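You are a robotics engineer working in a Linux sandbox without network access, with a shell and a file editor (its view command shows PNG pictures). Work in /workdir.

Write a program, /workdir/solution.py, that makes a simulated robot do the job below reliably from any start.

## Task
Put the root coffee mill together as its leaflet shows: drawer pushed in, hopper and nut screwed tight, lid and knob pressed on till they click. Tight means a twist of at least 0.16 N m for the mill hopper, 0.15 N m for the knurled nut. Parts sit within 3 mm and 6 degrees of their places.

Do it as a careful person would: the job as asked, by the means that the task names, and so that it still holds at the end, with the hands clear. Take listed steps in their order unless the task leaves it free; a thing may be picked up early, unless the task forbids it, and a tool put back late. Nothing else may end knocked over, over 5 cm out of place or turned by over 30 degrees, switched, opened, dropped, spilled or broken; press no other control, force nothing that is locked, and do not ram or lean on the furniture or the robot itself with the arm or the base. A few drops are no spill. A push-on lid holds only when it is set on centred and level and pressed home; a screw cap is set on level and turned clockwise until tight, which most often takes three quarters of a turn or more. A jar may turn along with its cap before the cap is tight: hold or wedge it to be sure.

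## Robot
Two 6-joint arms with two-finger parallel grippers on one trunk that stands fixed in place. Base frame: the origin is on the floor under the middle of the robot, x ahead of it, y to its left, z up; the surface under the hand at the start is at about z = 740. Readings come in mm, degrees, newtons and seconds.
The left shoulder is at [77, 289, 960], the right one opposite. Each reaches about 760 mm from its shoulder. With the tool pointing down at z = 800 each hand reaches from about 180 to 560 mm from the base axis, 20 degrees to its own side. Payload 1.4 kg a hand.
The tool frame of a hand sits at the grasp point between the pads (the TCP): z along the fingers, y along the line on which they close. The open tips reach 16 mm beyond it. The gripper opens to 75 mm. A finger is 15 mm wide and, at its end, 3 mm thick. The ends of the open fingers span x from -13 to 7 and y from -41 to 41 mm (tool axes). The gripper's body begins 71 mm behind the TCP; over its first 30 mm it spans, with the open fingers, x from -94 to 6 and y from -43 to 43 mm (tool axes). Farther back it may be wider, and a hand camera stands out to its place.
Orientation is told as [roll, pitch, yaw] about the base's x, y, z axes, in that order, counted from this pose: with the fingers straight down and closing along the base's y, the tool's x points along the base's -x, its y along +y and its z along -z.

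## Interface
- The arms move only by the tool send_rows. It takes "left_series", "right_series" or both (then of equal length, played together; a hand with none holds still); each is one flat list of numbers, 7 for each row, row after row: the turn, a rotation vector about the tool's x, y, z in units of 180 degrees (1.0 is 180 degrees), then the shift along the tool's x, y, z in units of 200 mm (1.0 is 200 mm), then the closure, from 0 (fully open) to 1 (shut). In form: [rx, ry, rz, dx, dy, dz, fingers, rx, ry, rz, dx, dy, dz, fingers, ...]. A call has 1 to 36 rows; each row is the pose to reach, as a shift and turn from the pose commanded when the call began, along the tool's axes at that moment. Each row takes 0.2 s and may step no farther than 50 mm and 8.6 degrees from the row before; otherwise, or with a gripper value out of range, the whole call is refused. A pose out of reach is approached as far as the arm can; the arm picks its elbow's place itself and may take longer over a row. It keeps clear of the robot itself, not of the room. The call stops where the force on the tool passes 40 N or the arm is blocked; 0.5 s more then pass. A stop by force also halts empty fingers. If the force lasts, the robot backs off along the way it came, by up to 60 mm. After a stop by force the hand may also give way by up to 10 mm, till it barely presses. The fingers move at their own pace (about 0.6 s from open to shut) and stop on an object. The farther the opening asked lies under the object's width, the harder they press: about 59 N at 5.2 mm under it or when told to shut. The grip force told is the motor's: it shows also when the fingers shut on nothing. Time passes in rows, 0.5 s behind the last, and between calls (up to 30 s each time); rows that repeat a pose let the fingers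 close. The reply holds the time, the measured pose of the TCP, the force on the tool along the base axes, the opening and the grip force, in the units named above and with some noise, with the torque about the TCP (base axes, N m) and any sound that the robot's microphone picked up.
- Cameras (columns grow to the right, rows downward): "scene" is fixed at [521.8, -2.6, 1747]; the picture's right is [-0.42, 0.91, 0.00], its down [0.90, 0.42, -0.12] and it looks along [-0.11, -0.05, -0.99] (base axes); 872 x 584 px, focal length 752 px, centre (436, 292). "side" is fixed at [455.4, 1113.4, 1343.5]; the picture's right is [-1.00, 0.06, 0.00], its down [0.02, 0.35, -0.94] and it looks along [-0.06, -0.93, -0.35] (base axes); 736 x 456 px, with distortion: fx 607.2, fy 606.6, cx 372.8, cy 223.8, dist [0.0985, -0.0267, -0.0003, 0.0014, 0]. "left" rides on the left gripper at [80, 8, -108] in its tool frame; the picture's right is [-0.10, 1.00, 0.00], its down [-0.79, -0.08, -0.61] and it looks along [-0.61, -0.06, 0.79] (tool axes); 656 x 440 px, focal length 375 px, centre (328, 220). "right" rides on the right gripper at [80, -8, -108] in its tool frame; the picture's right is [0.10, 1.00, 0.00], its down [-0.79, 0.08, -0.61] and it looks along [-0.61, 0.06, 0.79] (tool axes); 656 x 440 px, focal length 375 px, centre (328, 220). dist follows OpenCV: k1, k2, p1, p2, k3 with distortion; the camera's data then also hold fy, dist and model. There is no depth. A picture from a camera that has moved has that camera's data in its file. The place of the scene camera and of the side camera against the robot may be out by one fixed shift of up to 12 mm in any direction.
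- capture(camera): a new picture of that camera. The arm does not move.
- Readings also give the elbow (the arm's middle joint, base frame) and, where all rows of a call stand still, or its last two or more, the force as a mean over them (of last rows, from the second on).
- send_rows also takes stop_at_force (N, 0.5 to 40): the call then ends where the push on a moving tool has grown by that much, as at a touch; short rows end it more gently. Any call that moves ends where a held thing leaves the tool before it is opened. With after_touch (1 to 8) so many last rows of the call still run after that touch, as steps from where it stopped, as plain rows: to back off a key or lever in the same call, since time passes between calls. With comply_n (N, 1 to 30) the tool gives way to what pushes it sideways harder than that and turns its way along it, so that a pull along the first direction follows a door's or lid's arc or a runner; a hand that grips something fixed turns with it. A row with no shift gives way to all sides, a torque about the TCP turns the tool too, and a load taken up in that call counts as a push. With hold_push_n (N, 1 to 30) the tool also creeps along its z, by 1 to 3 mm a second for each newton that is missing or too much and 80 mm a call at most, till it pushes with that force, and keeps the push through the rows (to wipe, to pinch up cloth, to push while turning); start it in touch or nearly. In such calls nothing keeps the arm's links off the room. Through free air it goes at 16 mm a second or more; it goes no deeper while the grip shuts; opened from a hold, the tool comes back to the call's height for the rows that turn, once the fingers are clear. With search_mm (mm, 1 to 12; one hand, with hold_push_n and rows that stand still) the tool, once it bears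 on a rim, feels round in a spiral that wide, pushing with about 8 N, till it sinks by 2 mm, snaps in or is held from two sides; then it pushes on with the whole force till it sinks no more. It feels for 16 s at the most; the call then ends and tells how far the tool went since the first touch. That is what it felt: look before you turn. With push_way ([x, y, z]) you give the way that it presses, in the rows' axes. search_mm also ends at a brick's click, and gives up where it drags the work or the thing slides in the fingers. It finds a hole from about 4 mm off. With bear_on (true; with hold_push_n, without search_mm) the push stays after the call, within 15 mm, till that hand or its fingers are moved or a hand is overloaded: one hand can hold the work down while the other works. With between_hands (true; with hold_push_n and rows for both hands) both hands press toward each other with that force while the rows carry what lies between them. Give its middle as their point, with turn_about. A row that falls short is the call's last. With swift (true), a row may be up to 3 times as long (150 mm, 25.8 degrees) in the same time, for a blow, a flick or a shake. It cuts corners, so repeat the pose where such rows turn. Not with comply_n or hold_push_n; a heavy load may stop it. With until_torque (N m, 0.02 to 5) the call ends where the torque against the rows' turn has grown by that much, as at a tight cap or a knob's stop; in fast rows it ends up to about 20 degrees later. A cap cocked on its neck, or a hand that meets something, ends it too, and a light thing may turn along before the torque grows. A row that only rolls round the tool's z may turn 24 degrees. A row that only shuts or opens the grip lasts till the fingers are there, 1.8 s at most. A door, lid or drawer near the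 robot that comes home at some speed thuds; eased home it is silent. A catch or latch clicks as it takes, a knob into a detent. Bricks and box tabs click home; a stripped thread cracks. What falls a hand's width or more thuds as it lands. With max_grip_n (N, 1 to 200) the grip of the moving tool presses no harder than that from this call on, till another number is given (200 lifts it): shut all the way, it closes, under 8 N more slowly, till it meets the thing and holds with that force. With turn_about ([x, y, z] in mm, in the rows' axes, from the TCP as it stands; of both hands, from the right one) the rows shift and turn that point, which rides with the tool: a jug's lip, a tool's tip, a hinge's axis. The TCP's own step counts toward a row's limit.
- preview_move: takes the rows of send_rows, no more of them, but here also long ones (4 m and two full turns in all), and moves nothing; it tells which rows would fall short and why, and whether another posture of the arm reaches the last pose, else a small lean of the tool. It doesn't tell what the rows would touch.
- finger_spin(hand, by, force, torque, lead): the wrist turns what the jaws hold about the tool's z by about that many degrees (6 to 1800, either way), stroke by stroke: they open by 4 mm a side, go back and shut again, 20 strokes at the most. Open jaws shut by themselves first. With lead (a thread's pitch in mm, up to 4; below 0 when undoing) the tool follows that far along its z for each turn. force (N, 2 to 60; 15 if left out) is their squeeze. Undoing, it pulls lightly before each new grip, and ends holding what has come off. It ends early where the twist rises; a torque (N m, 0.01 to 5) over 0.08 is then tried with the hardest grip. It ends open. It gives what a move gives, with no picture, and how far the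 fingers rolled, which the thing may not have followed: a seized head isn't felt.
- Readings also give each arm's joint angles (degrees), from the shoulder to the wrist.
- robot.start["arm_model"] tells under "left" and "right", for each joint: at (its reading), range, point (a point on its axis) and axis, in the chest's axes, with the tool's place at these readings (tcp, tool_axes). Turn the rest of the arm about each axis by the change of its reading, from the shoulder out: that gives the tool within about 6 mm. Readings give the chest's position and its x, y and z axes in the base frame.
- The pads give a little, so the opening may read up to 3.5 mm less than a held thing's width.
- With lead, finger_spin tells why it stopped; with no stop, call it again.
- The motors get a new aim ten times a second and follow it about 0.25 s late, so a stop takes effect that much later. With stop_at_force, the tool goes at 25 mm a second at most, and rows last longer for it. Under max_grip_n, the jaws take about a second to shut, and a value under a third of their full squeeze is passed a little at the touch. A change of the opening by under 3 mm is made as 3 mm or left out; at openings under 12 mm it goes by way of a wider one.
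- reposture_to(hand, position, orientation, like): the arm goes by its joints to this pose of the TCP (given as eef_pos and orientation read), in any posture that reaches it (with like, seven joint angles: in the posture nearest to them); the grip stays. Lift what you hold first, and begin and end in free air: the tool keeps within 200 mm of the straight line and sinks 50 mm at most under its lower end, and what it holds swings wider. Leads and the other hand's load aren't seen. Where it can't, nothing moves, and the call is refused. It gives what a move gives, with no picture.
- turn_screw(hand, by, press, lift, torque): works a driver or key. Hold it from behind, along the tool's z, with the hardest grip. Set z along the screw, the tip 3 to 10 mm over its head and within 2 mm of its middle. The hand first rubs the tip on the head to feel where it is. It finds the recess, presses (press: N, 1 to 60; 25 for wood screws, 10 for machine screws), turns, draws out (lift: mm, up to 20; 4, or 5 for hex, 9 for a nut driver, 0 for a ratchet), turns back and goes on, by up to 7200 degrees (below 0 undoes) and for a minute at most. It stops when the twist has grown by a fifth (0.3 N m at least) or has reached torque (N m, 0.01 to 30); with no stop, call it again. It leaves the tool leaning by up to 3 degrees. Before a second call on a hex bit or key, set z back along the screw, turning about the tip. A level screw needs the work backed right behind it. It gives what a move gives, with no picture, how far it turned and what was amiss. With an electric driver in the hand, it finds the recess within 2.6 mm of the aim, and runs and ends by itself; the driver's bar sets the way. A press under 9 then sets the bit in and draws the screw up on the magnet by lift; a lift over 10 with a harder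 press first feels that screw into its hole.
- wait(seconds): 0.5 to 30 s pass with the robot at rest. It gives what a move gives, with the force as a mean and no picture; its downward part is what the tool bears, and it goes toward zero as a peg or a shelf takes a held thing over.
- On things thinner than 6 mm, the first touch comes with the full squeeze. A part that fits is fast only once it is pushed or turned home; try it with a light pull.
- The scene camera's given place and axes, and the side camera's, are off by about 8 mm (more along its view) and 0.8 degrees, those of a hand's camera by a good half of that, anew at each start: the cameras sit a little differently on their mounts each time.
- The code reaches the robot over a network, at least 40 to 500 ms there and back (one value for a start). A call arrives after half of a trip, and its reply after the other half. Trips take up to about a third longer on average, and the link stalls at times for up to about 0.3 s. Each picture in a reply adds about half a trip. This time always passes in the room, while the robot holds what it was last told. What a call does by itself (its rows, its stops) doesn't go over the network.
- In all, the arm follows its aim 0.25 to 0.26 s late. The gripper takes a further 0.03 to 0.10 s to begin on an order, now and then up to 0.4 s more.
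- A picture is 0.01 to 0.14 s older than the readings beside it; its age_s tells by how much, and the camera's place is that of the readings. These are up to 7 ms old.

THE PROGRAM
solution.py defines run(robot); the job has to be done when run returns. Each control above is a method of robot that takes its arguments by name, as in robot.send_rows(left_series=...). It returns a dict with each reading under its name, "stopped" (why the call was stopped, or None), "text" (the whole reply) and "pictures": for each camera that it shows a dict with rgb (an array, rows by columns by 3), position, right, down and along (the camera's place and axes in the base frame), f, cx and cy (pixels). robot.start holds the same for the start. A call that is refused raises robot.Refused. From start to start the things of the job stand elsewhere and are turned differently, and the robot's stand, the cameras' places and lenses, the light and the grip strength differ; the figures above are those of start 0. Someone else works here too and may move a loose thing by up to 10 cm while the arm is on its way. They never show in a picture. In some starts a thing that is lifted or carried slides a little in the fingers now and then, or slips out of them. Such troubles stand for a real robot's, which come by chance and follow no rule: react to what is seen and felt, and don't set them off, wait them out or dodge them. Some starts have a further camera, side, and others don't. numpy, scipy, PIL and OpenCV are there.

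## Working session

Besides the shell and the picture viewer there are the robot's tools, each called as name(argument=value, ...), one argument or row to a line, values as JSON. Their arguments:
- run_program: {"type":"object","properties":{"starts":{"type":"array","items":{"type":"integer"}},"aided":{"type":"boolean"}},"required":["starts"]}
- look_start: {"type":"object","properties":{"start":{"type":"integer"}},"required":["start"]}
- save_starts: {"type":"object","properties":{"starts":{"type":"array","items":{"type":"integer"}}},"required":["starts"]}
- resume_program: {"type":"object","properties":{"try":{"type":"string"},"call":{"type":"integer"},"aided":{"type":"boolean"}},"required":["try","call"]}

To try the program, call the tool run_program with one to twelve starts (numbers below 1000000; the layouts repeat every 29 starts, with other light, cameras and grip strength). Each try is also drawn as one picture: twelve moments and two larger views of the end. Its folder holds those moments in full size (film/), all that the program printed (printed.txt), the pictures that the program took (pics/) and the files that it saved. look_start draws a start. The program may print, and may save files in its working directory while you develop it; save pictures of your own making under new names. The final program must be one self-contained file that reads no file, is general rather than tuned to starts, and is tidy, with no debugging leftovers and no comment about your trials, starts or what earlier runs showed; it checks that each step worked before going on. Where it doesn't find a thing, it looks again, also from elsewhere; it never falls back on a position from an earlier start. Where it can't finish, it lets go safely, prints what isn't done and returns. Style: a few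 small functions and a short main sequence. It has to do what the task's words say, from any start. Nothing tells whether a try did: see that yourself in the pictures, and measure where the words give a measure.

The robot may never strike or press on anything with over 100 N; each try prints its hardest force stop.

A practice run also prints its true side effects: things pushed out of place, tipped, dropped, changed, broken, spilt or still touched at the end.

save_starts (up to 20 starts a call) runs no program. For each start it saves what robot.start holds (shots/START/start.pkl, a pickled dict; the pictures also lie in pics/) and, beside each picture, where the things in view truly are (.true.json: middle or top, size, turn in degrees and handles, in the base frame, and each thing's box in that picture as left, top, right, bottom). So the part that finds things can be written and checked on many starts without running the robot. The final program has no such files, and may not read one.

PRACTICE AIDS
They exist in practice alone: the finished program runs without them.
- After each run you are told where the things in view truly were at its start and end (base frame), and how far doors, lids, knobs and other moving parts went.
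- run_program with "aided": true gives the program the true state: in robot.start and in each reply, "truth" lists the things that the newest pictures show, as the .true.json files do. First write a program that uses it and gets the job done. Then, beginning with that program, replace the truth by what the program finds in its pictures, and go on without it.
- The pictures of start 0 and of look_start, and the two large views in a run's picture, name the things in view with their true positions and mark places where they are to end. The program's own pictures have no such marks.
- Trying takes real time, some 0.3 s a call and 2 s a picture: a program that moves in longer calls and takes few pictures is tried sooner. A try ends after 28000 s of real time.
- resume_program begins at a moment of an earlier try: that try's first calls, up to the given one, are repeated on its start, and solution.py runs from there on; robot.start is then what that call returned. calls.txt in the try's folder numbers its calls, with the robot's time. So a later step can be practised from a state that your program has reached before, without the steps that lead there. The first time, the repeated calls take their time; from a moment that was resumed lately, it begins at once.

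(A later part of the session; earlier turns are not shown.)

```bash
cd /workdir; cat src/5_bench.py
```

```text
# ---------------------------------------------------------------- what is where

KEYED = ('drawer', 'crank')    # the other parts are round
PERIOD = {'drawer': 360, 'crank': 360, 'spindle': 90}    # the spindle stands in a square block
MILL_FROM_ABOVE = BODY[:1] + LUGS + BODY[1:]
MILL_BLOCK = [BODY[0], Box('wood', (-50, 50), (-50, 50), (0, 80)), BODY[-1], *LUGS]
CRANK_WALL = [Box('iron', (10, 74), (-6.2, 6.2), (-153, 1)), *SHAPES['crank']]
SPINDLE_IN_BLOCK = BLOCK + [Round('steel', (30, 105), (5, 4))]
# How parts can come to lie, as (roll, dip).
STANCES = {'drawer': [(0, 0), (90, 0), (180, 0), (-90, 0), (0, -90)], 'crank': [(0, 0), (90, 0), (180, 13), (-90, 0)],
           'spindle': [(0, 0), (0, 95), (0, 78)], 'spacer': [(0, 0), (0, 90)],
           'burr': [(0, 0), (0, 90), (0, 180)], 'hopper': [(0, 0), (0, 90), (0, 180)]}
# Where the parts belong, in the mill's frame.
HOMES = {'drawer': shift(19, 0, 11.2), 'spindle': shift(z=64.2), 'burr': shift(z=80), 'hopper': shift(z=80),
         'lid': shift(z=125), 'spacer': shift(z=142.7), 'crank': upright(0, 0, 152.8, 90), 'nut': shift(z=161),
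         'knob': shift(0, PIN, 160.5)}


def yaws(period=360, step=15):
    return spin('z', np.arange(0, period or 1, step))


def stances(name):
    """All ways in which a part can lie on the table."""
    turns = []
    for roll, dip in STANCES.get(name, [(0, dip) for dip in range(0, 181, 30)]):
        count = 18 if name in KEYED or name == 'spindle' and dip else max(1, round(14 * np.sin(np.radians(dip))))
        turns.append(yaws(360, 360 / count) @ spin('x', roll) @ spin('y', dip))
    return np.concatenate(turns)


def tumbling(name, pose, place, turn):
    """Freedom of a part that may tip over on the table, in its own axes."""
    follow = np.eye(6)
    follow[:3] = np.c_[pose[:3, :3].T, -np.radians(np.cross(np.eye(3), middle_of(SHAPES[name]))).T]
    return follow @ spread(place, place, place / 3, turn, turn, turn if name in KEYED else 0.01) @ follow.T


def on_table(name, pose, place, turn):
    """Freedom of a part on the table."""
    if stands(pose):
        return spread(place, place, 0.2, 0.1, 0.1, turn if name in PERIOD else 0.01)
    return tumbling(name, pose, place, turn)


def centre(name, pose):
    return apply(pose, [middle_of(SHAPES[name])])[0]


def table_room(poses, hand):
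    """Spare room under the hand at these TCP poses; the fingertips may touch the table."""
    local, needed = hand
    return (poses[..., 2, :3] @ local.T + poses[..., 2, 3:] - TABLE - needed)[..., local[:, 2] < 0].min(-1)


def teeth(view, pose, others):
    """Evidence that the burr's teeth show at the top of this pose and not at its bottom, from -2 to 2."""
    evidence, angle = 0, np.linspace(0, 2 * np.pi, 144, endpoint=False)
    for sign, z in ((1, 16), (-1, 0)):
        rings = np.array([apply(pose, circle(radius, z, count=144)[:, :3]) for radius in (13, 14, 15)])
        facing = sign * pose[:3, 2] @ (view.pose[:3, 3] - pose[:3, 3]) / norm(view.pose[:3, 3] - pose[:3, 3])
        if facing > 0.25 and (view.sees(rings[1]) & ~hidden(rings[1], view.pose[:3, 3], others)).mean() > 0.5:
            light = np.log(view.sample(view.rgb.mean(2), view.pixels(rings)) + 10)
            ripple = abs(light @ np.exp(1j * TEETH * angle)).max() / 72
            evidence += sign * np.clip(ripple / 0.14 - 1, -1, 1)
    return evidence


def rank(name, view, options, others, turn, touched):
    """Fits a part on the table from each (score, pose, ...); gives (score, pose, support), best first.

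    A part that the hands have not touched most likely stands.
    """
    shape, ranked = SHAPES[name], []
    for score, pose, *_ in options:
        found = fit(view, shape, likeness(view, shape, pose, 14)[1], tumbling(name, pose, 3, turn), others)
        middle = centre(name, found.pose)
        level = centre(name, resting(shape, middle, found.pose))[2]
        pose = resting(shape, view.on_level(view.pixels(middle[None]), level)[0], found.pose)
        score += (found.support - 0.22) * found.count * (1 if not stands(pose) else 1.1 if touched else 2.5)
        score += 40 * teeth(view, found.pose, others) if name == 'burr' else 0
        ranked.append((score, pose, found.support))
    return sorted(ranked, key=first, reverse=True)


def likely_stances(name, view, place):
    """(score, pose) for the ways in which a part may lie at a place: those that match its colours, and the level ones."""
    shape = SHAPES[name]
    matches = sorted((likeness(view, shape, pose, 10) for pose in resting(shape, place, stances(name))), key=first)
    return [(0, pose) for k, (_, pose) in enumerate(matches[::-1]) if k < 24 or name not in KEYED and abs(pose[2, 2]) > 0.99]


def find_mill(views):
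    """Its drawer side is the one toward the robot."""
    for view in views:
        for score, mill in search(view, MILL_FROM_ABOVE, (480, 0), 560, yaws(180))[:1]:
            if score > 0.3:
                return mill if mill[:2, 0] @ mill[:2, 3] < 0 else mill @ spin('z', 180)
    raise Trouble('the mill was not found')


def find_leaflet(view, mill):
    """The big bright sheet that leans back behind the mill."""
    light = cv2.GaussianBlur(np.log(view.rgb.mean(2) + 6), (0, 0), 1)
    bright = (light > np.median(light[view.colours()['table'] > 0.8]) + 0.35).astype(np.float32)
    bright = cv2.GaussianBlur(bright, (0, 0), 3) - 0.4
    sheet = np.array([(0, y, z) for y in range(-200, 201, 25) for z in range(10, 320, 30)])
    border = np.array([(0, y, -14) for y in range(-200, 201, 10)]
                      + [(0, y, z) for y in (-224, 224) for z in range(10, 320, 15)])
    best = mill @ shift(-200)
    for step, count in ((20, 12), (5, 3)):
        offsets = step * np.arange(-count, count + 1)
        x, y, yaw = (grid.ravel() for grid in np.meshgrid(offsets, offsets, step * np.arange(-4, 5) / 4))
        poses = best @ shift(x, y) @ spin('z', yaw)
        inside, outside = (view.sample(bright, view.pixels(apply(poses @ LEAFLET_LEAN, points))).mean(1)
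                           for points in (sheet, border))
        best = poses[np.argmax(inside - 0.5 * outside)]
    return best @ LEAFLET_LEAN


class Bench:
    """Poses of the mill, of its parts and of what stands around them. Doubtful parts have to be sought."""

    def __init__(self, overview, mill):
        self.overview, self.mill, self.leaflet, self.trunk = overview, mill, find_leaflet(overview, mill), TRUNK_POSE
        self.loose, self.fitted, self.block, self.guard = {}, {}, None, None
        self.doubtful, self.touched = set(SHAPES), set()
        self.survey(SHAPES)
        self.still = cv2.dilate(self.claimed(overview), np.ones((15, 15))) == 0    # pixels that never showed a part

    def put(self, name, pose):
        """Notes a part on the table; a standing spindle is in its block."""
        self.loose[name] = upright(*pose[:2, 3], yaw=yaw_of(pose)) if stands(pose) else pose
        if name == 'spindle' and stands(pose):
            self.block, self.loose[name] = self.loose[name], self.loose[name] @ shift(z=2)
        self.doubtful.discard(name)

    def stayed(self, name, before):
        """Whether a loose part still has about this pose. One that has moved may also have tipped over."""
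        moved = difference(self.loose[name], before)
        if norm(moved[:3]) > 12 and name != 'spindle':
            self.doubtful.add(name)
        return norm(moved[:3]) <= 12 and abs(wrap(moved[5], PERIOD.get(name, 360))) < 15

    def home(self, name):
        """Where a part belongs now: the crank follows the spindle's square, and the knob the crank's pin."""
        home = self.mill @ HOMES[name]
        if name == 'crank' and 'spindle' in self.fitted:
            return upright(*home[:3, 3], yaw_of(self.fitted['spindle']))
        if name == 'knob' and 'crank' in self.fitted:
            return upright(*apply(self.fitted['crank'], [(PIN, 0, 22)])[0, :2], home[2, 3])
        return home

    def things(self, without=()):
        """(shape, pose) of everything that is known, by name."""
        things = {name: (SHAPES[name], pose) for name, pose in {**self.loose, **self.fitted}.items()}
        things.update(mill=(BODY + LUGS, self.mill), leaflet=(LEAFLET, self.leaflet), trunk=(TRUNK, self.trunk))
        if self.block is not None:
            things['block'] = BLOCK, self.block
        if self.guard is not None:
            things['guard'] = SHUT_HAND, self.guard.pose
        return {name: thing for name, thing in things.items() if name not in without}

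    def assembly(self, names):
        """The mill with these fitted parts as one shape."""
        return BODY + [Placed(SHAPES[name], inv(self.mill) @ self.fitted[name]) for name in names]

    def about_axis(self, angle):
        """A turn about the spindle."""
        return self.mill @ spin('z', angle) @ inv(self.mill)

    def distances(self, points, without=()):
        """Each thing's name with how far the points are from it; what lies under an overhang counts as solid."""
        flat = points.reshape(-1, 3)
        for name, (shape, pose) in self.things(without).items():
            shape = MILL_BLOCK if name == 'mill' else CRANK_WALL if name == 'crank' and name in self.fitted else shape
            corners = apply(pose, corners_of(shape))
            near = np.flatnonzero(flat[:, 2] < corners[:, 2].max() + 44)
            near = near[((flat[near] > corners.min(0) - 44) & (flat[near] < corners.max(0) + 44)).all(1)]
            local, distance = apply(inv(pose), flat[near]), np.full(len(flat), 60.0)
            distance[near] = np.min([distance[near]] + [solid.distance(local) for solid in shape], 0)
            yield name, distance.reshape(points.shape[:-1])

    def room(self, poses, hand, without=()):
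        """Spare room between the hand at these TCP poses and each thing."""
        room = {name: (distance - hand[1]).min(-1) for name, distance in self.distances(apply(poses, hand[0]), without)}
        return room if 'table' in without else {**room, 'table': table_room(poses, hand)}

    def bare_spots(self):
        """Places on the table around the mill, each with the radius that is bare there."""
        steps = np.arange(-400, 401, 4.0)
        grid = np.dstack([*np.meshgrid(self.mill[0, 3] + steps, self.mill[1, 3] + steps), np.full((201, 201), TABLE)])
        table = self.overview.sample(self.overview.colours()['table'], self.overview.pixels(grid))
        bare = cv2.morphologyEx((table > 0.4).astype(np.uint8), cv2.MORPH_CLOSE, np.ones((3, 3)))
        radius = 4 * cv2.distanceTransform(np.pad(bare, 1), cv2.DIST_L2, 3)[1:-1, 1:-1]
        return grid[::6, ::6].reshape(-1, 3), radius[::6, ::6].ravel()

    def claimed(self, view, without=()):
        """The pixels of the things whose place is sure."""
        image = np.zeros_like(view.blind)
        for shape, pose in self.things([*without, *self.doubtful, 'trunk', 'leaflet']).values():
            paint(view, shape, pose, image)
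        return image

    def survey(self, names):
        """Looks for these doubtful parts standing on the table; the likeliest finds claim their pixels first."""
        view = self.overview
        claimed = self.claimed(view, ['block'] * ('spindle' in names))
        shapes = {name: SPINDLE_IN_BLOCK if name == 'spindle' else SHAPES[name] for name in names}
        finds = [(score, name, pose) for name, shape in shapes.items()
                 for score, pose in search(view, shape, self.mill[:2, 3], 440, yaws(PERIOD.get(name)), claimed)]
        for score, name, pose in sorted(finds, key=first, reverse=True):
            drawn = silhouette(view, shapes[name], pose)
            if score > 0.45 and name in self.doubtful and (claimed[drawn] > 0).mean() < 0.4:
                claimed |= drawn
                self.put(name, pose)

    def update(self, view):
        """Takes in a new scene picture, and looks anew for the parts whose pixels have changed."""
        changed, self.overview = view.changes(self.overview), view
        self.still &= cv2.dilate(cv2.erode(changed.astype(np.uint8), np.ones((3, 3))), np.ones((13, 13))) == 0
        moved = {name: pose for name, pose in self.loose.items() for drawn in [silhouette(view, SHAPES[name], pose)]
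                 if name not in self.doubtful and changed[drawn].sum() > 0.2 * drawn.sum()}
        self.doubtful.update(moved)
        self.survey([name for name in moved if stands(moved[name])])
        for name, before in moved.items():
            self.stayed(name, before)

    def is_free(self, places):
        """Whether no thing whose place is sure takes up these places."""
        return np.all([distance > (20 if thing == 'trunk' else 0)
                       for thing, distance in self.distances(places, self.doubtful)], 0)

    def is_hidden(self, places):
        """Whether the scene camera has no clear view of these places."""
        view, points = self.overview, (places[:, None] + circle(8, 0, count=4)[:, :3]).reshape(-1, 3)
        things = [*self.things(self.doubtful).values(), (PARKED_ARMS, self.trunk)]
        return (hidden(points, view.pose[:3, 3], things) | ~view.sees(points)).reshape(-1, 4).any(1)

    def has_changed(self, places):
        """Whether the scene camera has ever seen a part or a change at these places."""
        return self.overview.sample(self.still.astype(np.uint8), self.overview.pixels(places), outside=1)[:, 0] == 0

    def sightings(self, view, name, near, radius):
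        """Poses in which a view may show a doubtful part. One that never fell may be anywhere, but it stands."""
        def plausible(score, pose):
            place = centre(name, pose)[None]
            least = 0.2 if self.has_changed(place) else 0.3 if self.is_hidden(place) else 0.5 if stands(pose) else 1
            return score > least and self.is_free(place)

        claimed = self.claimed(view) | (self.still if view is self.overview else 0)
        return [find[1] for find in search(view, SHAPES[name], near, radius, stances(name), claimed) if plausible(*find)][:2]

    def hiding_places(self, near):
        """Free places around the mill, first those that the scene camera cannot see, and those near a point."""
        steps = np.arange(-320, 321, 20)
        places = apply(self.mill, [(x, y, 8) for x in steps for y in steps if np.hypot(x, y) < 330])
        places = places[self.is_free(places) & (places[:, 0] > 220)]
        return places[np.argsort(norm(places - near, axis=1) - 150 * self.is_hidden(places))]
```

```bash
cd /workdir; cat src/6_plan.py
```

```text
# ---------------------------------------------------------------- choosing grips and ways

# Leans of the hand as (pitch about its closing line, tilt of that line).
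LEANS = np.array([(pitch, 0) for pitch in np.arange(-30, 61, 7.5)])
FINE_LEANS = np.array([(pitch, tilt) for pitch in np.arange(-35, 63, 2.5) for tilt in (-12, 0, 12)])
TIPPINGS = np.array([spin('x', roll) @ spin('y', dip) for roll in range(-45, 46, 15) for dip in range(-115, 116, 5)])
RELEASES = (-64, 66, 18), (-54, 60, 9), (-36, 60, 1), (-26, 46, 1), (-16, 36, 1)    # the hand's pitch from, to; fall
TOPPLING = {'lid': 76, 'burr': 52, 'spacer': 52, 'nut': 48, 'drawer': 45, 'hopper': 40}    # tilts from which parts fall upright
CAPS, FIRST_STROKE = ('hopper', 'nut'), 45
DRAWER_GRIP_STOP = shift(29, 0, 1.8)    # this far from its home the fingers have to let the drawer go
ARRIVAL = {'spindle': 100, 'knob': 194}    # heights at which parts arrive over their homes, if not over the spindle
OVER_SPINDLE = 184
FINGERTIP = shift(-8, 0, 13)
IN_THE_WAY, DETOUR = 8.0, 2.5
WARINESS = {'trunk': 12, 'leaflet': -5}    # more or less room than usual


@dataclass(frozen=True)
class Hold:
    """Where the fingertips take a part: height over its base, width there, place along its x, and headings."""
    tip: float
    width: float
    x: float = 0.0
    headings: tuple = (0,)
    fits: bool = True    # whether the part can be fitted with this hold, or only moved
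    cost: float = 0.0
    aside: float = 0.0    # how far one finger sweeps the part to the hand's middle

    @property
    def opening(self):
        return min(self.width + 14 + 2 * abs(self.aside), 75)

    def tools(self, leans):
        """TCP poses in the part's frame, for each lean toward each heading."""
        pitch, tilt = np.repeat(leans, len(self.headings), 0).T
        tip = self.tip + self.width / 2 * abs(np.sin(np.radians(tilt)))
        corner = np.where(pitch < -10, -8.5, 6), 0, np.where(pitch < -10, 13.5, 16)
        ahead = np.where(pitch < -10, -3, 5 - pitch / 9)
        return (shift(self.x, 0, tip) @ spin('z', np.tile(self.headings, len(leans))) @ shift(y=self.aside)
                @ spin('x', tilt) @ shift(-ahead) @ spin('y', -pitch) @ DOWN @ inv(shift(*corner)))


HOLDS = {'drawer': [Hold(10, 58, 28.7, (0, 180)), Hold(25.5, 6, 28.7, (90, 270)), Hold(18, 4, -47, (90, 270), False),
                    Hold(16, 50, -33, (0, 180), False)],
         'spindle': [Hold(55, 12)], 'burr': [Hold(7, 38)], 'hopper': [Hold(22, 58), Hold(35, 58, fits=False)],
         'lid': [Hold(10.5, 26)], 'spacer': [Hold(1.5, 22)], 'nut': [Hold(3.5, 25)], 'knob': [Hold(11, 24)],
         'crank': [Hold(1, 20, 0, (0, 180)), Hold(9.5, 6, 65.5, (90, 270), False)]}
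SWEEPS = {'burr': 11, 'lid': 17, 'spacer': 18, 'nut': 18, 'knob': 14}    # for parts in a tight corner
WAISTS = {'drawer': slice(4), 'spindle': slice(2, 3), 'crank': slice(4, 5)}    # solids to take when they lie


def grips(name, pose, leans):
    """Holds with their TCP poses in the part's frame. A part that lies is taken across its level axes, or a bit askew."""
    if stands(pose):
        sweeps = [replace(HOLDS[name][0], fits=False, cost=9, aside=sign * SWEEPS[name])
                  for sign in (-1, 1) if name in SWEEPS]
        return [(hold, hold.tools(leans)) for hold in HOLDS[name] + sweeps]
    found, waist = [], SHAPES[name][WAISTS.get(name, slice(None))]
    on_its_head = name not in KEYED and tilt_of(pose) > 165
    for axis, skew in product((1, 2), (0,) if on_its_head else (0, 22)):
        frame = inv(pose) @ upright(*apply(pose, [middle_of(waist)])[0, :2], yaw=bearing(pose[:3, axis]) - 90)
        _, across, up = apply(inv(frame), corners_of(waist)).T
        if abs(pose[2, axis]) < 0.35 and np.ptp(corners_of(SHAPES[name])[:, axis]) < 62:
            headings = tuple(range(0, 360, 15) if on_its_head else {-skew, skew, 180 - skew, 180 + skew})
            tip = max(up.mean() - 6, up.max() - 25, 1.5)
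            hold = Hold(tip, np.ptp(across), 0, headings, name == 'spindle' and not skew, skew / 3)
            found.append((hold, frame @ hold.tools(leans[leans[:, 1] == 0])))
    return found


def twins(name, step=15):
    """The turns that leave a standing part as it was."""
    return yaws(None if name in KEYED else 360, step)


@dataclass
class Carry:
    """A way to take a part and put it down: the TCP pose in the part's frame, and the part's goal."""
    cost: float = np.inf
    name: str = ''
    arm: Arm = None
    hold: Hold = None
    tool: np.ndarray = None
    goal: np.ndarray = None
    fits: bool = False    # whether the goal is on the mill


@dataclass
class Stroke:
    """A way to turn a cap: the TCP pose in the frame of its home where a stroke begins, and the angle."""
    cost: float
    arm: Arm
    tool: np.ndarray
    angle: float
    stop: np.ndarray = None    # the other hand's TCP pose, if it has to stop the crank


def cheapest(options):
    return min(options, key=lambda option: option.cost, default=Carry())


class Planner:
    """Rates grips and ways by the arms' reach and the room around the hand."""

    def __init__(self, bench, arms):
        self.bench, self.arms = bench, arms

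    def nearest_arm(self, place):
        return min(self.arms, key=lambda arm: norm(place[:2] - SHOULDER[arm.side][:2]))

    def room(self, arm, poses, gap, without=()):
        """Spare room between each thing and an arm with its TCP at these poses."""
        forearms = shift_by(arm.errors[6:9]) @ forearm(arm.side, arm.joints_for(poses) + arm.errors[:6])
        under = np.min([*self.bench.room(forearms, FOREARM_POINTS, [*without, 'table']).values()], 0)
        return {**self.bench.room(poses, hand_points(gap, arm.mount), without), 'forearm': np.where(under > 10, 60, under)}

    def rate(self, arm, poses, gap, way, without):
        """Cost of TCP poses and of a straight way from them."""
        poses = np.array([shift(*share * np.array(way)) @ poses for share in np.linspace(0, 1, int(norm(way) / 45) + 2)])
        q = arm.joints_for(poses)
        reach, q = arm.room_to_limits(q).min(0), q[0]
        cost = ((q[..., 4] / 70) ** 2 + (q[..., 5] / 110) ** 2 + 4 * np.maximum(1 - reach / 24, 0) ** 2
                + np.maximum(80 - q[..., 2], 0) / 40 + arm.reluctance(poses[0]) + np.where(reach < 3, np.inf, 0))
        for thing, room in self.room(arm, poses[:, reach >= 3], gap, without).items():
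            room = room.min(0) - WARINESS.get(thing, 0)
            cramped = 2 * np.maximum(1 - room / 8, 0) ** 2
            if thing in self.bench.loose and thing != 'spindle':
                cost[reach >= 3] += np.where(room < 0, IN_THE_WAY, cramped)
            else:
                cramped *= (room < 0) | (thing not in self.bench.fitted)
                cost[reach >= 3] += np.where(room < -8, np.inf, cramped + 1.5 * np.maximum(-2 - room, 0) ** 2)
        return cost

    def rate_held(self, name, arm, hold, poses, way=(0, 0, 3)):
        """Cost of holding a part with the TCP at these poses; a steep hand sees and works best."""
        pitch, tilt = np.degrees(np.arcsin(np.clip([-poses[..., 2, 0], poses[..., 2, 1]], -1, 1)))
        return self.rate(arm, poses, hold.opening, way, [name]) + (pitch / 35) ** 2 + (pitch < -1) + (tilt / 24) ** 2

    def seats(self, name):
        """Poses in which a part can be fitted, and the way to where it arrives."""
        home = self.bench.home(name)
        if name == 'drawer':
            return (home @ DRAWER_GRIP_STOP)[None], 60 * home[:3, 0]
        way = (ARRIVAL.get(name, OVER_SPINDLE) + TABLE - home[2, 3]) * UP
        return home @ (yaws(360, 90) if name == 'crank' else twins(name)), way

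    def rate_seating(self, name, arm, hold, tools):
        """For each grip, the cost of its best seat and that seat. A cap is turned at once."""
        seats, way = self.seats(name)
        cost = self.rate_held(name, arm, hold, seats @ tools[:, None], way)
        cost = np.mean([np.roll(cost, turn, 1) for turn in range(FIRST_STROKE // 15 + 1 if name in CAPS else 1)], 0)
        return cost.min(1), seats[cost.argmin(1)]

    def seatings(self, name):
        """For each arm and hold that can fit a standing part: the TCP poses in its frame, and their costs."""
        options = [(arm, hold, hold.tools(LEANS)) for arm in self.arms for hold in HOLDS[name] if hold.fits]
        return [(*option, self.rate_seating(name, *option)[0]) for option in options]

    def after_detour(self, name):
        """About what fitting a part costs if it is first set down at a handy place."""
        return min(cost.min() for *_, cost in self.seatings(name)) + 2 * DETOUR

    def takings(self, name, leans, step=15):
        """For each arm and hold, the TCP poses in the part's frame that can take it, and their costs."""
        pose = self.bench.loose[name]
        turns = twins(name, step) if stands(pose) else np.eye(4)[None]
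        way = (22 if name == 'spindle' and stands(pose) else 3) * UP
        least = np.inf
        for (hold, tools), arm in product(grips(name, pose, leans), self.arms):
            if hold.aside and least < hold.cost + 3:
                break
            cost = np.vstack([self.rate_held(name, arm, hold, pose @ turns @ some[:, None], way)
                              for some in np.array_split(tools, len(tools) // 20 + 1)])
            cost += hold.cost + 15 * abs((pose @ tools)[:, 2, 1:2])
            order, least = np.argsort(cost.min(1))[:np.isfinite(cost.min(1)).sum()], min(least, cost.min())
            if len(order):
                yield arm, hold, (turns[cost.argmin(1)] @ tools)[order], cost.min(1)[order]

    def direct(self, name):
        """The best carry from the table to the seat."""
        best = Carry()
        for arm, hold, tools, taking in self.takings(name, LEANS):
            if hold.fits:
                seating, seats = self.rate_seating(name, arm, hold, tools)
                k = np.argmin(taking + seating)
                best = cheapest([best, Carry(taking[k] + seating[k], name, arm, hold, tools[k], seats[k], True)])
        return best

    def free_spots(self, name, keep_free):
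        """Bare places on the table for a part, the handiest first."""
        bench, shape = self.bench, SHAPES[name]
        size = norm(corners_of(shape) - middle_of(shape), axis=1).max()
        spots, bare = bench.bare_spots()
        around = spots[:, None] + circle(size, 5, count=8)[:, :3]
        room = np.min([distance.min(1) for _, distance in bench.distances(around, [name])], 0)
        free = norm(spots[:, None, :2] - keep_free[:, :2], axis=2).min(1, initial=1e3)
        margin = 8 if stands(bench.loose[name]) else 28
        spots = spots[(bare > size + margin) & (room > margin + 8) & (free > size + 15)]
        reach = np.min([norm(spots[:, :2] - SHOULDER[arm.side][:2], axis=1) for arm in self.arms], 0)
        order = np.argsort(abs(reach - 380) + 0.5 * norm(spots - bench.loose[name][:3, 3], axis=1))
        return spots[order[::len(order) // 50 + 1]]

    def rate_later(self, name, poses, seatings):
        """Cost of the way to the seat from where a part would stand, turned in each of the yaws."""
        costs = [self.rate_held(name, arm, hold, poses @ tools[cost < 30, None], 3 * UP) + cost[cost < 30, None]
                 for arm, hold, tools, cost in seatings]
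        return np.vstack(costs).min(0 if name in KEYED else None, initial=30)

    def rate_lying(self, name, poses):
        """A guess of the work that is left with a part let go like this: it is best taken leaning toward its foot."""
        hands = shift_by(poses[..., :3, 3]) @ spin('z', bearing(poses[..., :2, 2])) @ spin('y', 30) @ DOWN
        reach, tilt = np.max([arm.room_to_limits(arm.joints_for(hands)) for arm in self.arms], 0), tilt_of(poses)
        lying = (tilt > TOPPLING.get(name, 25)) * (8 + np.clip(6 - reach / 5, 0, 10))
        return lying + np.interp(tilt, (0, 86, 98, 180), (0, 17, 32, 48))

    def tipped(self, name, arm, hold, tools):
        """For each grip, the turns in which the hand can let a part go, as it lies or nearer upright, and how far it falls."""
        pose = self.bench.loose[name]
        if stands(pose):
            return np.tile(np.eye(4), (len(tools), 1, 1, 1)), np.zeros((len(tools), 1))
        turns = TIPPINGS @ (spin('z', 90 - bearing((pose @ tools)[:, :2, 1])) @ pose)[:, None]
        hands = resting(SHAPES[name], (0, 0), turns) @ tools[:, None]
        pitch = np.degrees(np.arctan2(-hands[..., 2, 0], -hands[..., 2, 2]))
        falls = np.maximum(3 - table_room(hands, hand_points(hold.opening, arm.mount)), 0) * (tilt_of(TIPPINGS) > 1)
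        cost = tilt_of(turns) + np.degrees(np.arcsin(abs(TIPPINGS[:, 2, 1]))) / 2 + falls / 2
        picks = [(cost + 999 * ((pitch < low) | (pitch > high) | (falls > most))).argmin(1) for low, high, most in RELEASES]
        picks = np.c_[(np.full(len(tools), tilt_of(TIPPINGS).argmin()), *picks * (name != 'spindle'))]
        return tuple(options[np.arange(len(tools))[:, None], picks] for options in (turns, falls))

    def aside(self, name, keep_free):
        """The best carry to a bare spot, counting the later way from there to the seat."""
        shape, lies, best, takings = SHAPES[name], not stands(self.bench.loose[name]), Carry(), []
        for arm, hold, tools, cost in self.takings(name, FINE_LEANS, 4):
            some = slice(None, None, len(tools) // 16 + 1) if lies else slice(12)
            takings.append((arm, hold, tools[some], cost[some], *self.tipped(name, arm, hold, tools[some])))
        seatings = [] if lies else self.seatings(name)
        for count, spot in enumerate(self.free_spots(name, keep_free) if takings else ()):
            later = 0 if lies else self.rate_later(name, resting(shape, spot, yaws()), seatings)
            for arm, hold, tools, taking, turns, falls in takings:
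                goals = shift(z=falls[..., None]) @ resting(shape, spot, yaws() @ turns[:, :, None])
                cost = (taking[:, None, None] + self.rate_held(name, arm, hold, goals @ tools[:, None, None])
                        + DETOUR + later + lies * self.rate_lying(name, goals) + falls[..., None] / 6)
                k = np.unravel_index(cost.argmin(), cost.shape)
                best = cheapest([best, Carry(cost[k], name, arm, hold, tools[k[0]], goals[k])])
            if count > 10 and best.cost < count:
                break
        return best

    def blockers(self, carry):
        """The loose parts in the way of a carry, and the points near the table that it needs free."""
        bench, hand = self.bench, hand_points(carry.hold.opening, carry.arm.mount)
        way = self.seats(carry.name)[1] if carry.fits else 3 * UP
        poses = np.array([bench.loose[carry.name], carry.goal, shift(*way / 2) @ carry.goal, shift(*way) @ carry.goal])
        room, points = bench.room(poses @ carry.tool, hand), np.vstack(apply(poses @ carry.tool, hand[0]))
        return {thing for thing in bench.loose if room[thing].min() < 0}, points[points[:, 2] < TABLE + 60]

    def hemmed_in(self, name):
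        """Whether a loose part will be hard to take once the mill is built up, and harder than now."""
        def least_cost(fitted, *fineness):
            bench = copy(self.bench)
            bench.fitted = {thing: bench.home(thing) for thing in fitted}
            bench.loose = {thing: bench.loose[thing] for thing in (name, 'spindle') if thing not in fitted}
            return min((cost[0] for *_, cost in Planner(bench, self.arms).takings(name, *fineness)), default=np.inf)

        earlier = list(HOMES)[:min(list(HOMES).index(name), 6)]
        if name == 'spindle' or name in self.bench.doubtful or least_cost(earlier, LEANS) < 7:
            return False
        return least_cost(earlier, FINE_LEANS, 4) > max(least_cost(self.bench.fitted, FINE_LEANS, 4) + 1, 7)

    def next_carry(self, name):
        """What to move next so that a part gets to its seat: the part itself, or what is in its way."""
        bench, keep_free = self.bench, np.zeros((0, 3))
        if name == 'drawer':
            keep_free = apply(bench.mill, [(x, y, 12) for x in range(55, 170, 10) for y in range(-30, 31, 10)])
        in_front = {thing for thing, room in bench.distances(keep_free) if thing in bench.loose and (room < 8).any()}
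        early = next(filter(self.hemmed_in, list(bench.loose)), None) if name == 'spindle' else None
        carry, waiting = self.aside(early, keep_free) if early else self.direct(name), [early or name]
        if carry.cost > self.after_detour(name) and not early and not (name == 'spindle' and stands(bench.loose[name])):
            carry = cheapest([carry, self.aside(name, keep_free)])
        while carry.cost < np.inf:
            blockers, points = self.blockers(carry)
            blockers = (blockers | (in_front if carry.fits else set())) - {'spindle', *waiting}
            if not blockers:
                return carry
            waiting.append(min(blockers))
            keep_free = np.vstack([keep_free, points])
            carry = self.aside(waiting[-1], keep_free)
        raise Trouble(f'there is no way to take the {waiting[-1]}')

    def regrip(self, name):
        """The best way to take hold of a part again that sits on the mill."""
        pose = self.bench.fitted[name]
        goals, hold = upright(*pose[:3, 3], yaw_of(pose)) @ twins(name), HOLDS[name][0]
        tools, options = hold.tools(LEANS), []
        for arm in self.arms:
            cost = self.rate_held(name, arm, hold, goals @ tools[:, None], 25 * UP)
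            tool, goal = np.unravel_index(cost.argmin(), cost.shape)
            options.append(Carry(cost.min(), name, arm, hold, tools[tool], goals[goal], True))
        if cheapest(options).cost == np.inf:
            raise Trouble(f'there is no way to take the {name} again')
        return cheapest(options)

    def drawer_push(self):
        """The arm and the TCP pose with which open fingers touch the shut drawer: its front, or sideways its knob."""
        mill = self.bench.mill
        pitch, turn = (grid.ravel() for grid in np.meshgrid(range(30, 61, 5), (0, -15, 15)))
        tools, extra = [upright(50.5, 0, 30, 180 + turn) @ spin('y', -pitch) @ DOWN @ inv(FINGERTIP)], [abs(turn) / 5]
        for sign in (-1, 1):
            pitch = np.arange(0, 41, 5)
            tools.append(upright(67.5, 0, 29, 90 * sign) @ spin('y', -pitch) @ DOWN @ shift(5, -20 * sign, -3))
            extra.append(2 + pitch / 20)
        tools, extra = mill @ np.vstack(tools), np.hstack(extra)
        cost = np.array([self.rate(arm, tools, 30, 45 * mill[:3, 0], ['drawer']) + extra for arm in self.arms])
        if cost.min() == np.inf:
            raise Trouble('there is no way to push the drawer')
        arm, tool = np.unravel_index(cost.argmin(), cost.shape)
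        return self.arms[arm], tools[tool]

    def rate_turning(self, name):
        """TCP poses in the frame of a cap's home by lean and heading, and their cost for each arm."""
        hold = HOLDS[name][0]
        tools = yaws() @ hold.tools(LEANS[LEANS[:, 0] >= 0])[:, None]
        poses = self.bench.home(name) @ tools
        return tools, np.array([self.rate_held(name, arm, hold, poses, 20 * UP) for arm in self.arms])

    def widest_stroke(self, tools, cost, stop=None):
        steps = np.arange(2, 9)
        along = np.array([np.roll(cost, step, -1) for step in range(steps[-1] + 1)])
        total = np.array([(along[:step + 1].mean(0) + along[:step + 1].max(0)) / 2 + 30 / step for step in steps])
        step, arm, lean, heading = np.unravel_index(total.argmin(), total.shape)
        return Stroke(total.min(), self.arms[arm], tools[lean, heading], 15 * steps[step], stop)

    def stroke(self, name):
        stroke = self.widest_stroke(*self.rate_turning(name))
        if stroke.cost == np.inf:
            raise Trouble(f'there is no way to turn the {name}')
        return stroke

    def crank_stop(self):
        """A stroke for the nut with the other hand's shut fingers in the crank's way, but not in the camera's."""
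        bench, (tools, turning) = self.bench, self.rate_turning('nut')
        place, turn, pitch = (grid.ravel() for grid in np.meshgrid(range(0, 360, 12), (-25, 0, 25), (60, 72, 84)))
        places = upright(*bench.fitted['crank'][:3, 3], yaw_of(bench.fitted['crank']) + place)
        stops = [places @ upright(60, aside, 13, 180 + turn) @ spin('y', -pitch) @ DOWN for aside in (10, -20)]
        costs = np.array([self.rate(arm, stops[0], 0, 30 * UP, ['crank']) + abs(turn) / 15 for arm in self.arms])
        costs[:, abs(wrap(place + 9)) < 30] = np.inf
        points, needed = hand_points(HOLDS['nut'][0].opening, self.arms[0].mount)
        sight = line(points[-1], (0, 0, 10), 20)[:, :3]
        points, needed = apply(bench.home('nut') @ tools, np.vstack([points, sight])), np.r_[needed, 0 * sight[:, 0]]
        best = Stroke(np.inf, None, None, 0)
        for other, stop in np.argwhere(costs < 7):
            local = np.vstack([apply(inv(poses[stop]), points.reshape(-1, 3)) for poses in stops])
            distance = np.min([solid.distance(local) for solid in SHUT_HAND], 0).reshape(2, *points.shape[:3])
            room = (distance - needed).min((0, 3))
            cost = turning + costs[other, stop] + np.where(room < 8, np.inf, 4 * np.maximum(1 - room / 26, 0))
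            cost[other] = np.inf
            best = cheapest([best, self.widest_stroke(tools, cost, stops[0][stop])])
        if best.cost == np.inf:
            raise Trouble('there is no way to hold the crank')
        return best

    def handy_crank_direction(self):
        """The direction of the crank, from the leaflet's, in which the knob is best pressed on."""
        bench, crank, costs = self.bench, self.bench.fitted['crank'], {}
        for angle in range(-180, 180, 15):
            bench.fitted['crank'] = bench.about_axis(angle) @ bench.mill @ HOMES['crank']
            costs[angle] = min(self.direct('knob').cost, self.after_detour('knob')) + abs(angle) / 150
        bench.fitted['crank'] = crank
        return min(costs, key=costs.get)

    def headroom(self, arm, pose, least):
        """How high the hand has to be over a pose to stay well clear of the mill from there on up."""
        heights, bench = least + np.arange(0, 120, 10), self.bench
        room = bench.room(shift(z=heights) @ pose, hand_points(arm.gap, arm.mount))
        cramped = np.min([room[thing] for thing in ('mill', *bench.fitted)], 0) < 12
        return heights[cramped].max(initial=least - 10) + 10

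    def route(self, arm, goal, load):
        """Joint path up, across and down to a pose, as low as leaves room; load are the held part's points."""
        points, needed = hand_points(arm.gap, arm.mount)
        hand = np.vstack([points, load]), np.r_[needed, np.ones(len(load))]
        ends, best = (arm.pose, goal), (-np.inf, None)
        for level, elbow in product(max(end[2, 3] for end in ends) + np.arange(0, 281, 20), (38, 0)):
            up, down = (arm.raised(end, np.linspace(0, level - end[2, 3], 6), elbow) for end in ends)
            path = np.vstack([up[1:-1], np.linspace(up[-1], down[-1], 30), down[-2::-1]])
            poses = arm.pose_at(np.vstack([arm.q, path]))
            room = np.min([*self.bench.room(poses, hand).values(), apply(poses, hand[0])[..., 2].min(1) - TABLE - 30], 0)
            gone = np.r_[0, np.cumsum(step_sizes(poses) @ (1, 2))]
            wanted = np.minimum(np.minimum(room[0] + 0.12 * gone, room[-1] + 0.12 * (gone[-1] - gone)), 18)
            best = max(best, ((room - wanted).min(), path), key=first)
            if best[0] > -2:
                break
        return best[1]

    def viewpoint(self, arm, target, distance, without=(), side=0):
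        """The steepest pose from which the hand camera has a free view of a point, turned by about side."""
        heading = bearing(target - SHOULDER[arm.side])
        turn, pitch, far = (grid.ravel() for grid in np.meshgrid(range(-60, 61, 15), range(-20, 60, 5), (1, 1.3, 1.6)))
        poses = spin('z', heading + turn) @ spin('y', -pitch) @ DOWN
        aimed = apply(poses @ arm.mount, far[:, None, None] * distance * np.array([0, -0.2, 1]))[:, 0]
        poses = shift_by(target - aimed) @ poses
        room = np.min([*self.room(arm, poses, arm.gap).values()], 0)
        q = arm.joints_for(poses)
        good = (room > 22) & (arm.room_to_limits(q) > 5) & (poses[:, 2, 3] > TABLE + 70)
        cost = abs(pitch) / 30 + abs(turn - side) / 30 + 2 * far + np.maximum(50 - q[:, 2], 0) / 15
        wary = 22 + 1.5 * np.sqrt(np.trace(arm.doubt_of(shift_by(target))[:3, :3]))
        cost += arm.reluctance(poses) + 10 * np.maximum(1 - room / wary, 0)
        around = target + circle(15, 0, count=8)[:, :3]
        covered = [hidden(around, eye, self.bench.things(without).values()).mean()
                   for eye in (poses[good] @ arm.mount)[:, :3, 3]]
        if not covered:
            raise OutOfReach(f'the {arm.side} hand cannot look there')
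        return poses[good][np.argmin(cost[good] + 8 * np.array(covered))]
```

```bash
cd /workdir; cat src/7_hands.py
```

```text
# ---------------------------------------------------------------- looking, taking and carrying

PARK = {'left': np.array([75.0, -10, 95, 80, 0, 0]), 'right': np.array([-75.0, -10, 95, 80, 0, 0])}
FIXED = spread(0.05, 0.05, 0.05, 0.05, 0.05, 0.05)
FIRM_GRIP, SLID_GRIP = spread(1, 0.5, 1, 0.4, 1.3, 0.4), spread(3, 0.7, 3, 1, 5, 1.5)
ON_MILL = {'drawer': spread(4, 0.5, 0.5, 0.1, 0.1, 0.5), 'crank': spread(0.4, 0.4, 2, 1, 3, 3),
           'spindle': spread(0.5, 0.5, 3, 1, 1, 3), 'knob': spread(2, 2, 3, 1, 1, 0.01)}


class Hands:
    """Both arms at the bench; one works while the other is parked."""

    def __init__(self, robot):
        self.robot, self.arms = robot, [Arm(robot, side) for side in SHOULDER]
        self.arms[0].other, self.arms[1].other = self.arms[::-1]
        for arm in self.arms:
            arm.calibrate_camera()
            arm.follow([arm.raised(arm.pose, [1070 - arm.pose[2, 3]])[0], PARK[arm.side]], speed=40)
        self.arm, self.clicked = self.arms[0], set()
        self.held = self.carry = self.gripped = self.in_hand = self.origin = None
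        overview = self.overview()
        self.bench = Bench(overview, find_mill([overview] + [View(robot.start['pictures'][side]) for side in SHOULDER]))
        self.planner = Planner(self.bench, self.arms)
        for arm in self.arms:
            self.align(arm)

    def travel(self, goal):
        load = apply(self.in_hand, corners_of(SHAPES[self.held])) if self.held else np.zeros((0, 3))
        self.arm.follow(self.planner.route(self.arm, goal, load))

    def park(self):
        if abs(self.arm.q - PARK[self.arm.side]).max() > 8:
            self.travel(self.arm.pose_at(PARK[self.arm.side]))

    def use(self, arm):
        if arm is not self.arm and self.arm is not self.bench.guard:
            self.park()
        self.arm = arm

    def withdraw(self):
        """Parks the working arm, then the one that stands guard."""
        if self.bench.guard:
            self.use(self.bench.guard)
            self.bench.guard = None
        self.park()
        for arm in self.arms:
            if arm.closure > 0.9:
                arm.set_gap(40)

    def overview(self):
        return View(self.robot.capture(camera='scene')['pictures']['scene'])

    def survey(self):
        self.withdraw()
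        self.bench.update(self.overview())

    def look_at(self, target, distance, without=(), side=0):
        """A view of a point with the hand camera; the mill, where it shows, corrects the arm's errors."""
        self.travel(self.planner.viewpoint(self.arm, target, distance, without, side))
        view = self.arm.look()
        self.see_mill(view, unsure=without)
        return view

    def align(self, arm):
        """Lets an arm learn its errors from two views of the mill, and with them where the robot stands."""
        bench, seen = self.bench, 0
        self.use(arm)
        for distance, side in ((300, 0), (200, 0), (300, 30), (200, -30), (250, 60)):
            self.travel(self.planner.viewpoint(arm, bench.mill[:3, 3] + 60 * UP, distance, ['mill'], side))
            seen += self.see_mill_anew(arm.look())
            if seen == 2:
                bench.trunk = shift_by((arm.pose - forward(arm.side, arm.q))[:3, 3]) @ TRUNK_POSE
                return
        raise Trouble(f'the {arm.side} camera does not see the mill')

    def in_view(self, without):
        """What may hide things from the camera."""
        held = [(SHAPES[self.held], self.arm.pose @ self.in_hand)] if self.held else []
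        return held + list(self.bench.things([*without, 'trunk', 'leaflet']).values())

    def see_mill(self, view, guess=None, unsure=()):
        """Corrects the arm's errors by the mill and those of its parts whose place is sure."""
        bench, turning = self.bench, ['knob'] if self.held == 'knob' else ['crank', 'knob']
        sure = [name for name in bench.fitted if name not in (*unsure, *turning)]
        others = self.in_view(['mill', *sure])
        return self.arm.observe(view, bench.assembly(sure), bench.mill, FIXED, others, guess) is not None

    def see_mill_anew(self, view):
        """As see_mill, for an arm that may be far from where it is thought to be: the mill's colours lead to it."""
        mill, others = self.bench.mill, self.in_view(['mill'])
        guesses = [mill] + [likeness(view, MILL_BLOCK, mill @ spin('z', turn), 70, False)[1] for turn in (-6, 0, 6)]
        doubt = self.arm.doubt_of(mill) + FIXED
        return self.see_mill(view, max((fit(view, BODY, guess, doubt, others) for guess in guesses), key=merit).pose)

    def see_fitted(self, name, view=None):
        """Measures a part on the mill; tells whether it is seen there. The crank may have swung a little."""
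        arm, bench = self.arm, self.bench
        if view is None:
            view = arm.look()
            self.see_mill(view, unsure=[name])
        shape, pose, others = SHAPES[name], bench.fitted[name], self.in_view([name])
        if name == 'crank':
            level = upright(*pose[:3, 3], yaw_of(pose))
            turned = [level @ spin('z', turn) @ spin('y', dip) for turn in range(-12, 13, 3) for dip in (-7, 0, 7)]
            pose = max(turned, key=lambda option: confirmed(view, shape, option, others))
        pose = arm.observe(view, shape, pose, ON_MILL.get(name, spread(0.6, 0.6, 3, 1, 1, 0.01)), others)
        if pose is not None:
            bench.fitted[name] = pose
        return pose is not None

    def see_crank(self):
        """Finds with the scene camera how far the crank is turned from the leaflet's direction."""
        bench, riders = self.bench, [name for name in ('crank', 'knob') if name in self.bench.fitted]
        self.withdraw()
        view, axis = self.overview(), shift_by(bench.home('crank')[:3, 3])
        mill = bench.assembly([name for name in bench.fitted if name not in riders])
        view.pose = bench.mill @ inv(fit(view, mill, bench.mill, spread(2, 2, 1, 0.3, 0.3, 1.5)).pose) @ view.pose
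        shape = [Placed(SHAPES[name], inv(HOMES['crank']) @ HOMES[name]) for name in riders]
        others = self.in_view(riders)
        guesses, colours = axis @ yaws(360, 2), view.colours()
        bar = view.pixels(apply(guesses, [(x, y, 7) for x in range(30, 60, 2) for y in (-3, 0, 3)]))
        iron = view.sample(colours['iron'] + colours['dark'], bar).mean(1)
        scores = iron * [confirmed(view, shape, pose, others) for pose in guesses]
        found = max((fit(view, shape, pose, spread(1, 1, 1, 0.5, 2, 2), others)
                     for pose in guesses[np.argsort(-scores)[:3]]), key=merit)
        if found.support < 0.2:
            raise Trouble('the crank is not seen')
        for name in riders:
            bench.fitted[name] = axis @ spin('z', yaw_of(found.pose)) if name == 'crank' else bench.home(name)
        return wrap(yaw_of(found.pose) - yaw_of(bench.mill @ HOMES['crank']))

    def see_part(self, name, view, radius=0):
        """Measures where a loose part is, seeking it first within the radius; tells whether it is there."""
        bench = self.bench
        shape, pose, colours = SHAPES[name], bench.loose[name], SHAPES[name]
        in_block = name == 'spindle' and stands(pose)
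        if in_block:
            shape, pose, colours = BLOCK + [Placed(shape, shift(z=2))], bench.block, SPINDLE_IN_BLOCK
        others = self.in_view([name, 'block'] if in_block else [name])
        if radius:
            turns = yaws(PERIOD.get(name) if stands(pose) else None) @ pose
            found = search(view, colours, apply(pose, [middle_of(colours)])[0], radius, turns)
            if not found or found[0][0] < 0.3:
                return False
            more = range(-45, 45, 15) if in_block else (0, 180) if len(turns) > 1 else ()
            guesses = resting(colours, apply(found[0][1], [middle_of(colours)])[0],
                              np.array([pose] + [spin('z', turn) @ found[0][1] for turn in more]))
            pose = max((fit(view, shape, guess, on_table(name, guess, 4, 6), others) for guess in guesses), key=merit).pose
        elif len(edges_in_view(view, shape, pose, others)) < 40:
            return True
        pose = self.arm.observe(view, shape, pose, on_table(name, pose, 3, 3), others)
        if pose is not None:
            bench.put(name, pose)
        return pose is not None

    def inspect(self, name):
        """Looks at a loose part from near; tells whether it is about where it was thought to be."""
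        bench, before = self.bench, self.bench.loose[name]
        seen = self.see_part(name, self.look_at(centre(name, before) * (1, 1, 0) + (TABLE + 12) * UP, 190, [name]), 40)
        if not seen:
            self.survey()
            if bench.stayed(name, before):
                bench.doubtful.add(name)
        return seen and bench.stayed(name, before)

    def examine(self, name, guess):
        """Tells from two sides how a doubtful part lies near a guess; True if it is there."""
        bench, place = self.bench, centre(name, guess)
        bench.loose[name] = guess
        self.use(self.planner.nearest_arm(place))
        self.arm.set_gap(75)
        view = self.look_at(place, 190, [name], -30)
        found = bench.sightings(view, name, place, 40)
        if not found:
            return False
        place = centre(name, found[0])
        options = rank(name, view, likely_stances(name, view, place), self.in_view([name]), 9, name in bench.touched)[:10]
        bench.loose[name] = options[0][1]
        view = self.look_at(place, 190, [name], 30)
        _, pose, support = rank(name, view, options, self.in_view([name]), 3, name in bench.touched)[0]
        colours = likeness(view, SHAPES[name], pose, 2)[0]
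        if support < 0.22 or colours < 0.3 or support + colours < 0.7:
            return False
        bench.put(name, pose)
        return True

    def sweep(self, name):
        """Where a doubtful part may be: in the scene picture, at its last place, or as the hand cameras see the table."""
        bench, last = self.bench, self.bench.loose.get(name)
        self.survey()
        if last is not None:
            yield from bench.sightings(bench.overview, name, last[:2, 3], 130)
            yield last
        yield from bench.sightings(bench.overview, name, bench.mill[:2, 3], 440)
        places = bench.hiding_places((bench.mill if last is None else last)[:3, 3])
        for _ in range(8):
            target, places = places[0], places[norm(places - places[0], axis=1) > 40]
            bench.loose.pop(name, None)
            self.use(self.planner.nearest_arm(target))
            with suppress(OutOfReach):
                view = self.look_at(target, 260)
                covered = hidden(places, view.pose[:3, 3], self.in_view([]))
                places = places[~view.sees(places) | covered | (norm(places - target, axis=1) > 130)]
                yield from bench.sightings(view, name, target, 130)
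            if not len(places):
                return

    def seek(self, name):
        """Looks for a part on the table; tells whether it is found."""
        bench, tried = self.bench, []
        bench.doubtful.add(name)
        for guess in self.sweep(name):
            if all(norm(centre(name, guess) - place) > 15 for place in tried):
                tried.append(centre(name, guess))
                with suppress(OutOfReach):
                    if self.examine(name, guess):
                        return True
        bench.loose.pop(name, None)
        bench.doubtful.remove(name)
        return False

    def clear_doubts(self, needed):
        """Seeks the parts that have fallen, were moved or have not been seen."""
        bench = self.bench
        for name in sorted(bench.doubtful | {needed} - set(bench.loose)):
            self.seek(name)
        if needed not in bench.loose:
            raise Trouble(f'the {needed} was not found')

    def fit_held(self, view, in_hand, slack):
        """Fits the held part; slack is how it may have moved, in tool axes."""
        follow = to_vector(inv(in_hand) @ np.array([from_vector(step) for step in np.eye(6)]) @ in_hand).T
        follow[5] *= self.held in KEYED
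        doubt = follow @ slack @ follow.T + FIXED
        return fit(view, SHAPES[self.held], self.arm.pose @ in_hand, doubt, self.in_view([])[1:])

    def see_held(self, view):
        """Measures how the part sits in the fingers, where it may have slid or tipped."""
        found, slid = (self.fit_held(view, self.gripped, slack) for slack in (FIRM_GRIP, SLID_GRIP))
        if max(found.support, slid.support) < 0.45:
            drops = np.arange(3, min(corners_of(SHAPES[self.held])[:, 2].max() - self.carry.hold.tip, 45), 6)
            guesses = [shift(z=10) @ spin('y', tip) @ shift(z=-10) @ self.gripped @ shift(z=-drop)
                       for drop in drops for tip in (-10, 0, 10)]
            slid = max([slid] + [self.fit_held(view, guess, SLID_GRIP) for guess in guesses], key=lambda f: f.support)
        if slid.support > max(found.support + max(0.06, 0.8 / np.sqrt(slid.count + 1)), 0.36):
            found, self.gripped = slid, inv(self.arm.pose) @ slid.pose
        if found.support < 0.27:
            raise Trouble(f'the {self.held} has shifted in the fingers')
        self.in_hand = inv(self.arm.pose) @ found.pose

    def grip(self, name, hold, force=200):
        self.arm.set_gap(0, max_grip_n=force)
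        if not -5.5 < self.arm.gap - hold.width < (2.5 if hold.fits else 9):
            raise Trouble(f'the fingers missed the {name}')

    def hold(self, carry, pose):
        """Shuts the fingers on a part that is at this pose."""
        self.in_hand = self.gripped = inv(self.arm.pose) @ pose
        self.grip(carry.name, carry.hold)
        self.held, self.carry = carry.name, carry

    def take(self, carry):
        """Picks a part up from the table; tells whether it was still there."""
        arm, bench, name = self.arm, self.bench, carry.name
        arm.set_gap(carry.hold.opening)
        tool = bench.loose[name] @ carry.tool
        above = np.clip(apply(bench.loose[name], corners_of(SHAPES[name]))[:, 2].max() - tool[2, 3] + 23, 20, 30)
        clear = self.planner.headroom(arm, tool, above)
        self.travel(arm.pose_at(arm.raised(tool, [clear], 0)[0]))
        if clear > above:
            self.see_mill(arm.look())
            arm.lift(above, tool)
        for approach in (arm.move, lambda goal: arm.settle(goal, (1.5, 1.5, 1.5))):
            view = arm.look()
            self.see_mill(view)
            if not self.see_part(name, view):
                arm.lift(clear, tool)
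                return False
            approach(bench.loose[name] @ carry.tool)
        bench.doubtful.add(name)
        bench.touched.add(name)
        self.origin = shift_by(carry.hold.aside * arm.pose[:3, 1] * (1, 1, 0)) @ bench.loose[name]
        self.hold(carry, self.origin)
        del bench.loose[name]
        bench.doubtful.remove(name)
        tool = arm.pose
        for _ in range(3):
            missing = self.origin[2, 3] + 25 - (arm.pose @ self.in_hand)[2, 3]
            if missing > 7:
                arm.lift((arm.pose - tool)[2, 3] + missing, tool)
                if carry.fits:
                    self.see_held(arm.look())
        if clear > above:
            arm.lift(clear, tool)
        return True

    def carry_to(self, goal):
        self.travel(goal @ inv(self.in_hand))

    def locate(self):
        """Measures the held part against the mill and gives its pose in the mill's frame."""
        view = self.arm.look()
        self.see_mill(view)
        self.see_held(view)
        return inv(self.bench.mill) @ self.arm.pose @ self.in_hand

    def line_up(self, goal, within):
        """Brings the held part to a pose at the mill, by sight."""
        for _ in range(6):
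            self.locate()
            if self.arm.is_at(goal, within, self.in_hand):
                break
            self.arm.move(goal, self.in_hand)

    def release(self):
        """Opens the fingers and tells where the part was left."""
        pose = self.arm.pose @ self.in_hand
        self.arm.relax()
        self.arm.set_gap(replace(self.carry.hold, aside=0).opening)
        self.held = None
        return pose

    def put_down(self, goal):
        """Leaves the held part on the table; if it was not upright, it has to be sought again."""
        name, arm, bench = self.held, self.arm, self.bench
        self.carry_to(shift(z=20) @ goal)
        with suppress(Trouble):
            arm.follow(arm.raised(goal @ inv(self.in_hand), np.linspace(16, -2, 5), 0), speed=8, free=False)
        bench.put(name, self.release())
        if tilt_of(goal) > 1 or not stands(self.origin):
            bench.doubtful.add(name)
        arm.lift(25)

    def back_off(self, height):
        """Lifts the hand; where it hangs on something, it first draws its camera away from the mill."""
        arm = self.arm
        try:
            arm.lift(height)
        except Trouble:
            away = ((arm.pose @ arm.mount) - self.bench.mill)[:3, 3] * (1, 1, 0)
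            arm.follow([arm.joints_for(shift_by(20 * away / norm(away)) @ arm.pose).clip(*arm.limits)], 8)
            arm.lift(height)

    def recover(self):
        """Puts back what is still held, withdraws and looks anew."""
        arm, bench, name = self.arm, self.bench, self.held
        pose = arm.pose @ self.in_hand if name else None
        if name and arm.gap > 2:
            local = inv(bench.mill) @ pose
            if name == 'drawer' and local[0, 3] < 105 and abs(local[1, 3]) < 20 and local[2, 3] < 30:
                arm.move(shift(*(108 - local[0, 3]) * bench.mill[:3, 0]) @ arm.pose)
            self.back_off(max(ARRIVAL.get(name, OVER_SPINDLE) - local[2, 3], 5) if norm(local[:2, 3]) < 80 else 25)
            goals = self.origin @ twins(name if stands(self.origin) else 'drawer')
            cost = self.planner.rate_held(name, arm, self.carry.hold, goals @ inv(self.in_hand))
            self.put_down(goals[cost.argmin()])
        else:
            self.held = None
            arm.set_gap(max(min(arm.gap + 14, 75), 75 * (1 - arm.closure)))
            self.back_off(self.planner.headroom(arm, arm.pose, 30))
        if name:
            bench.loose.setdefault(name, resting(SHAPES[name], centre(name, pose), pose))
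            bench.doubtful.add(name)
        self.survey()
```

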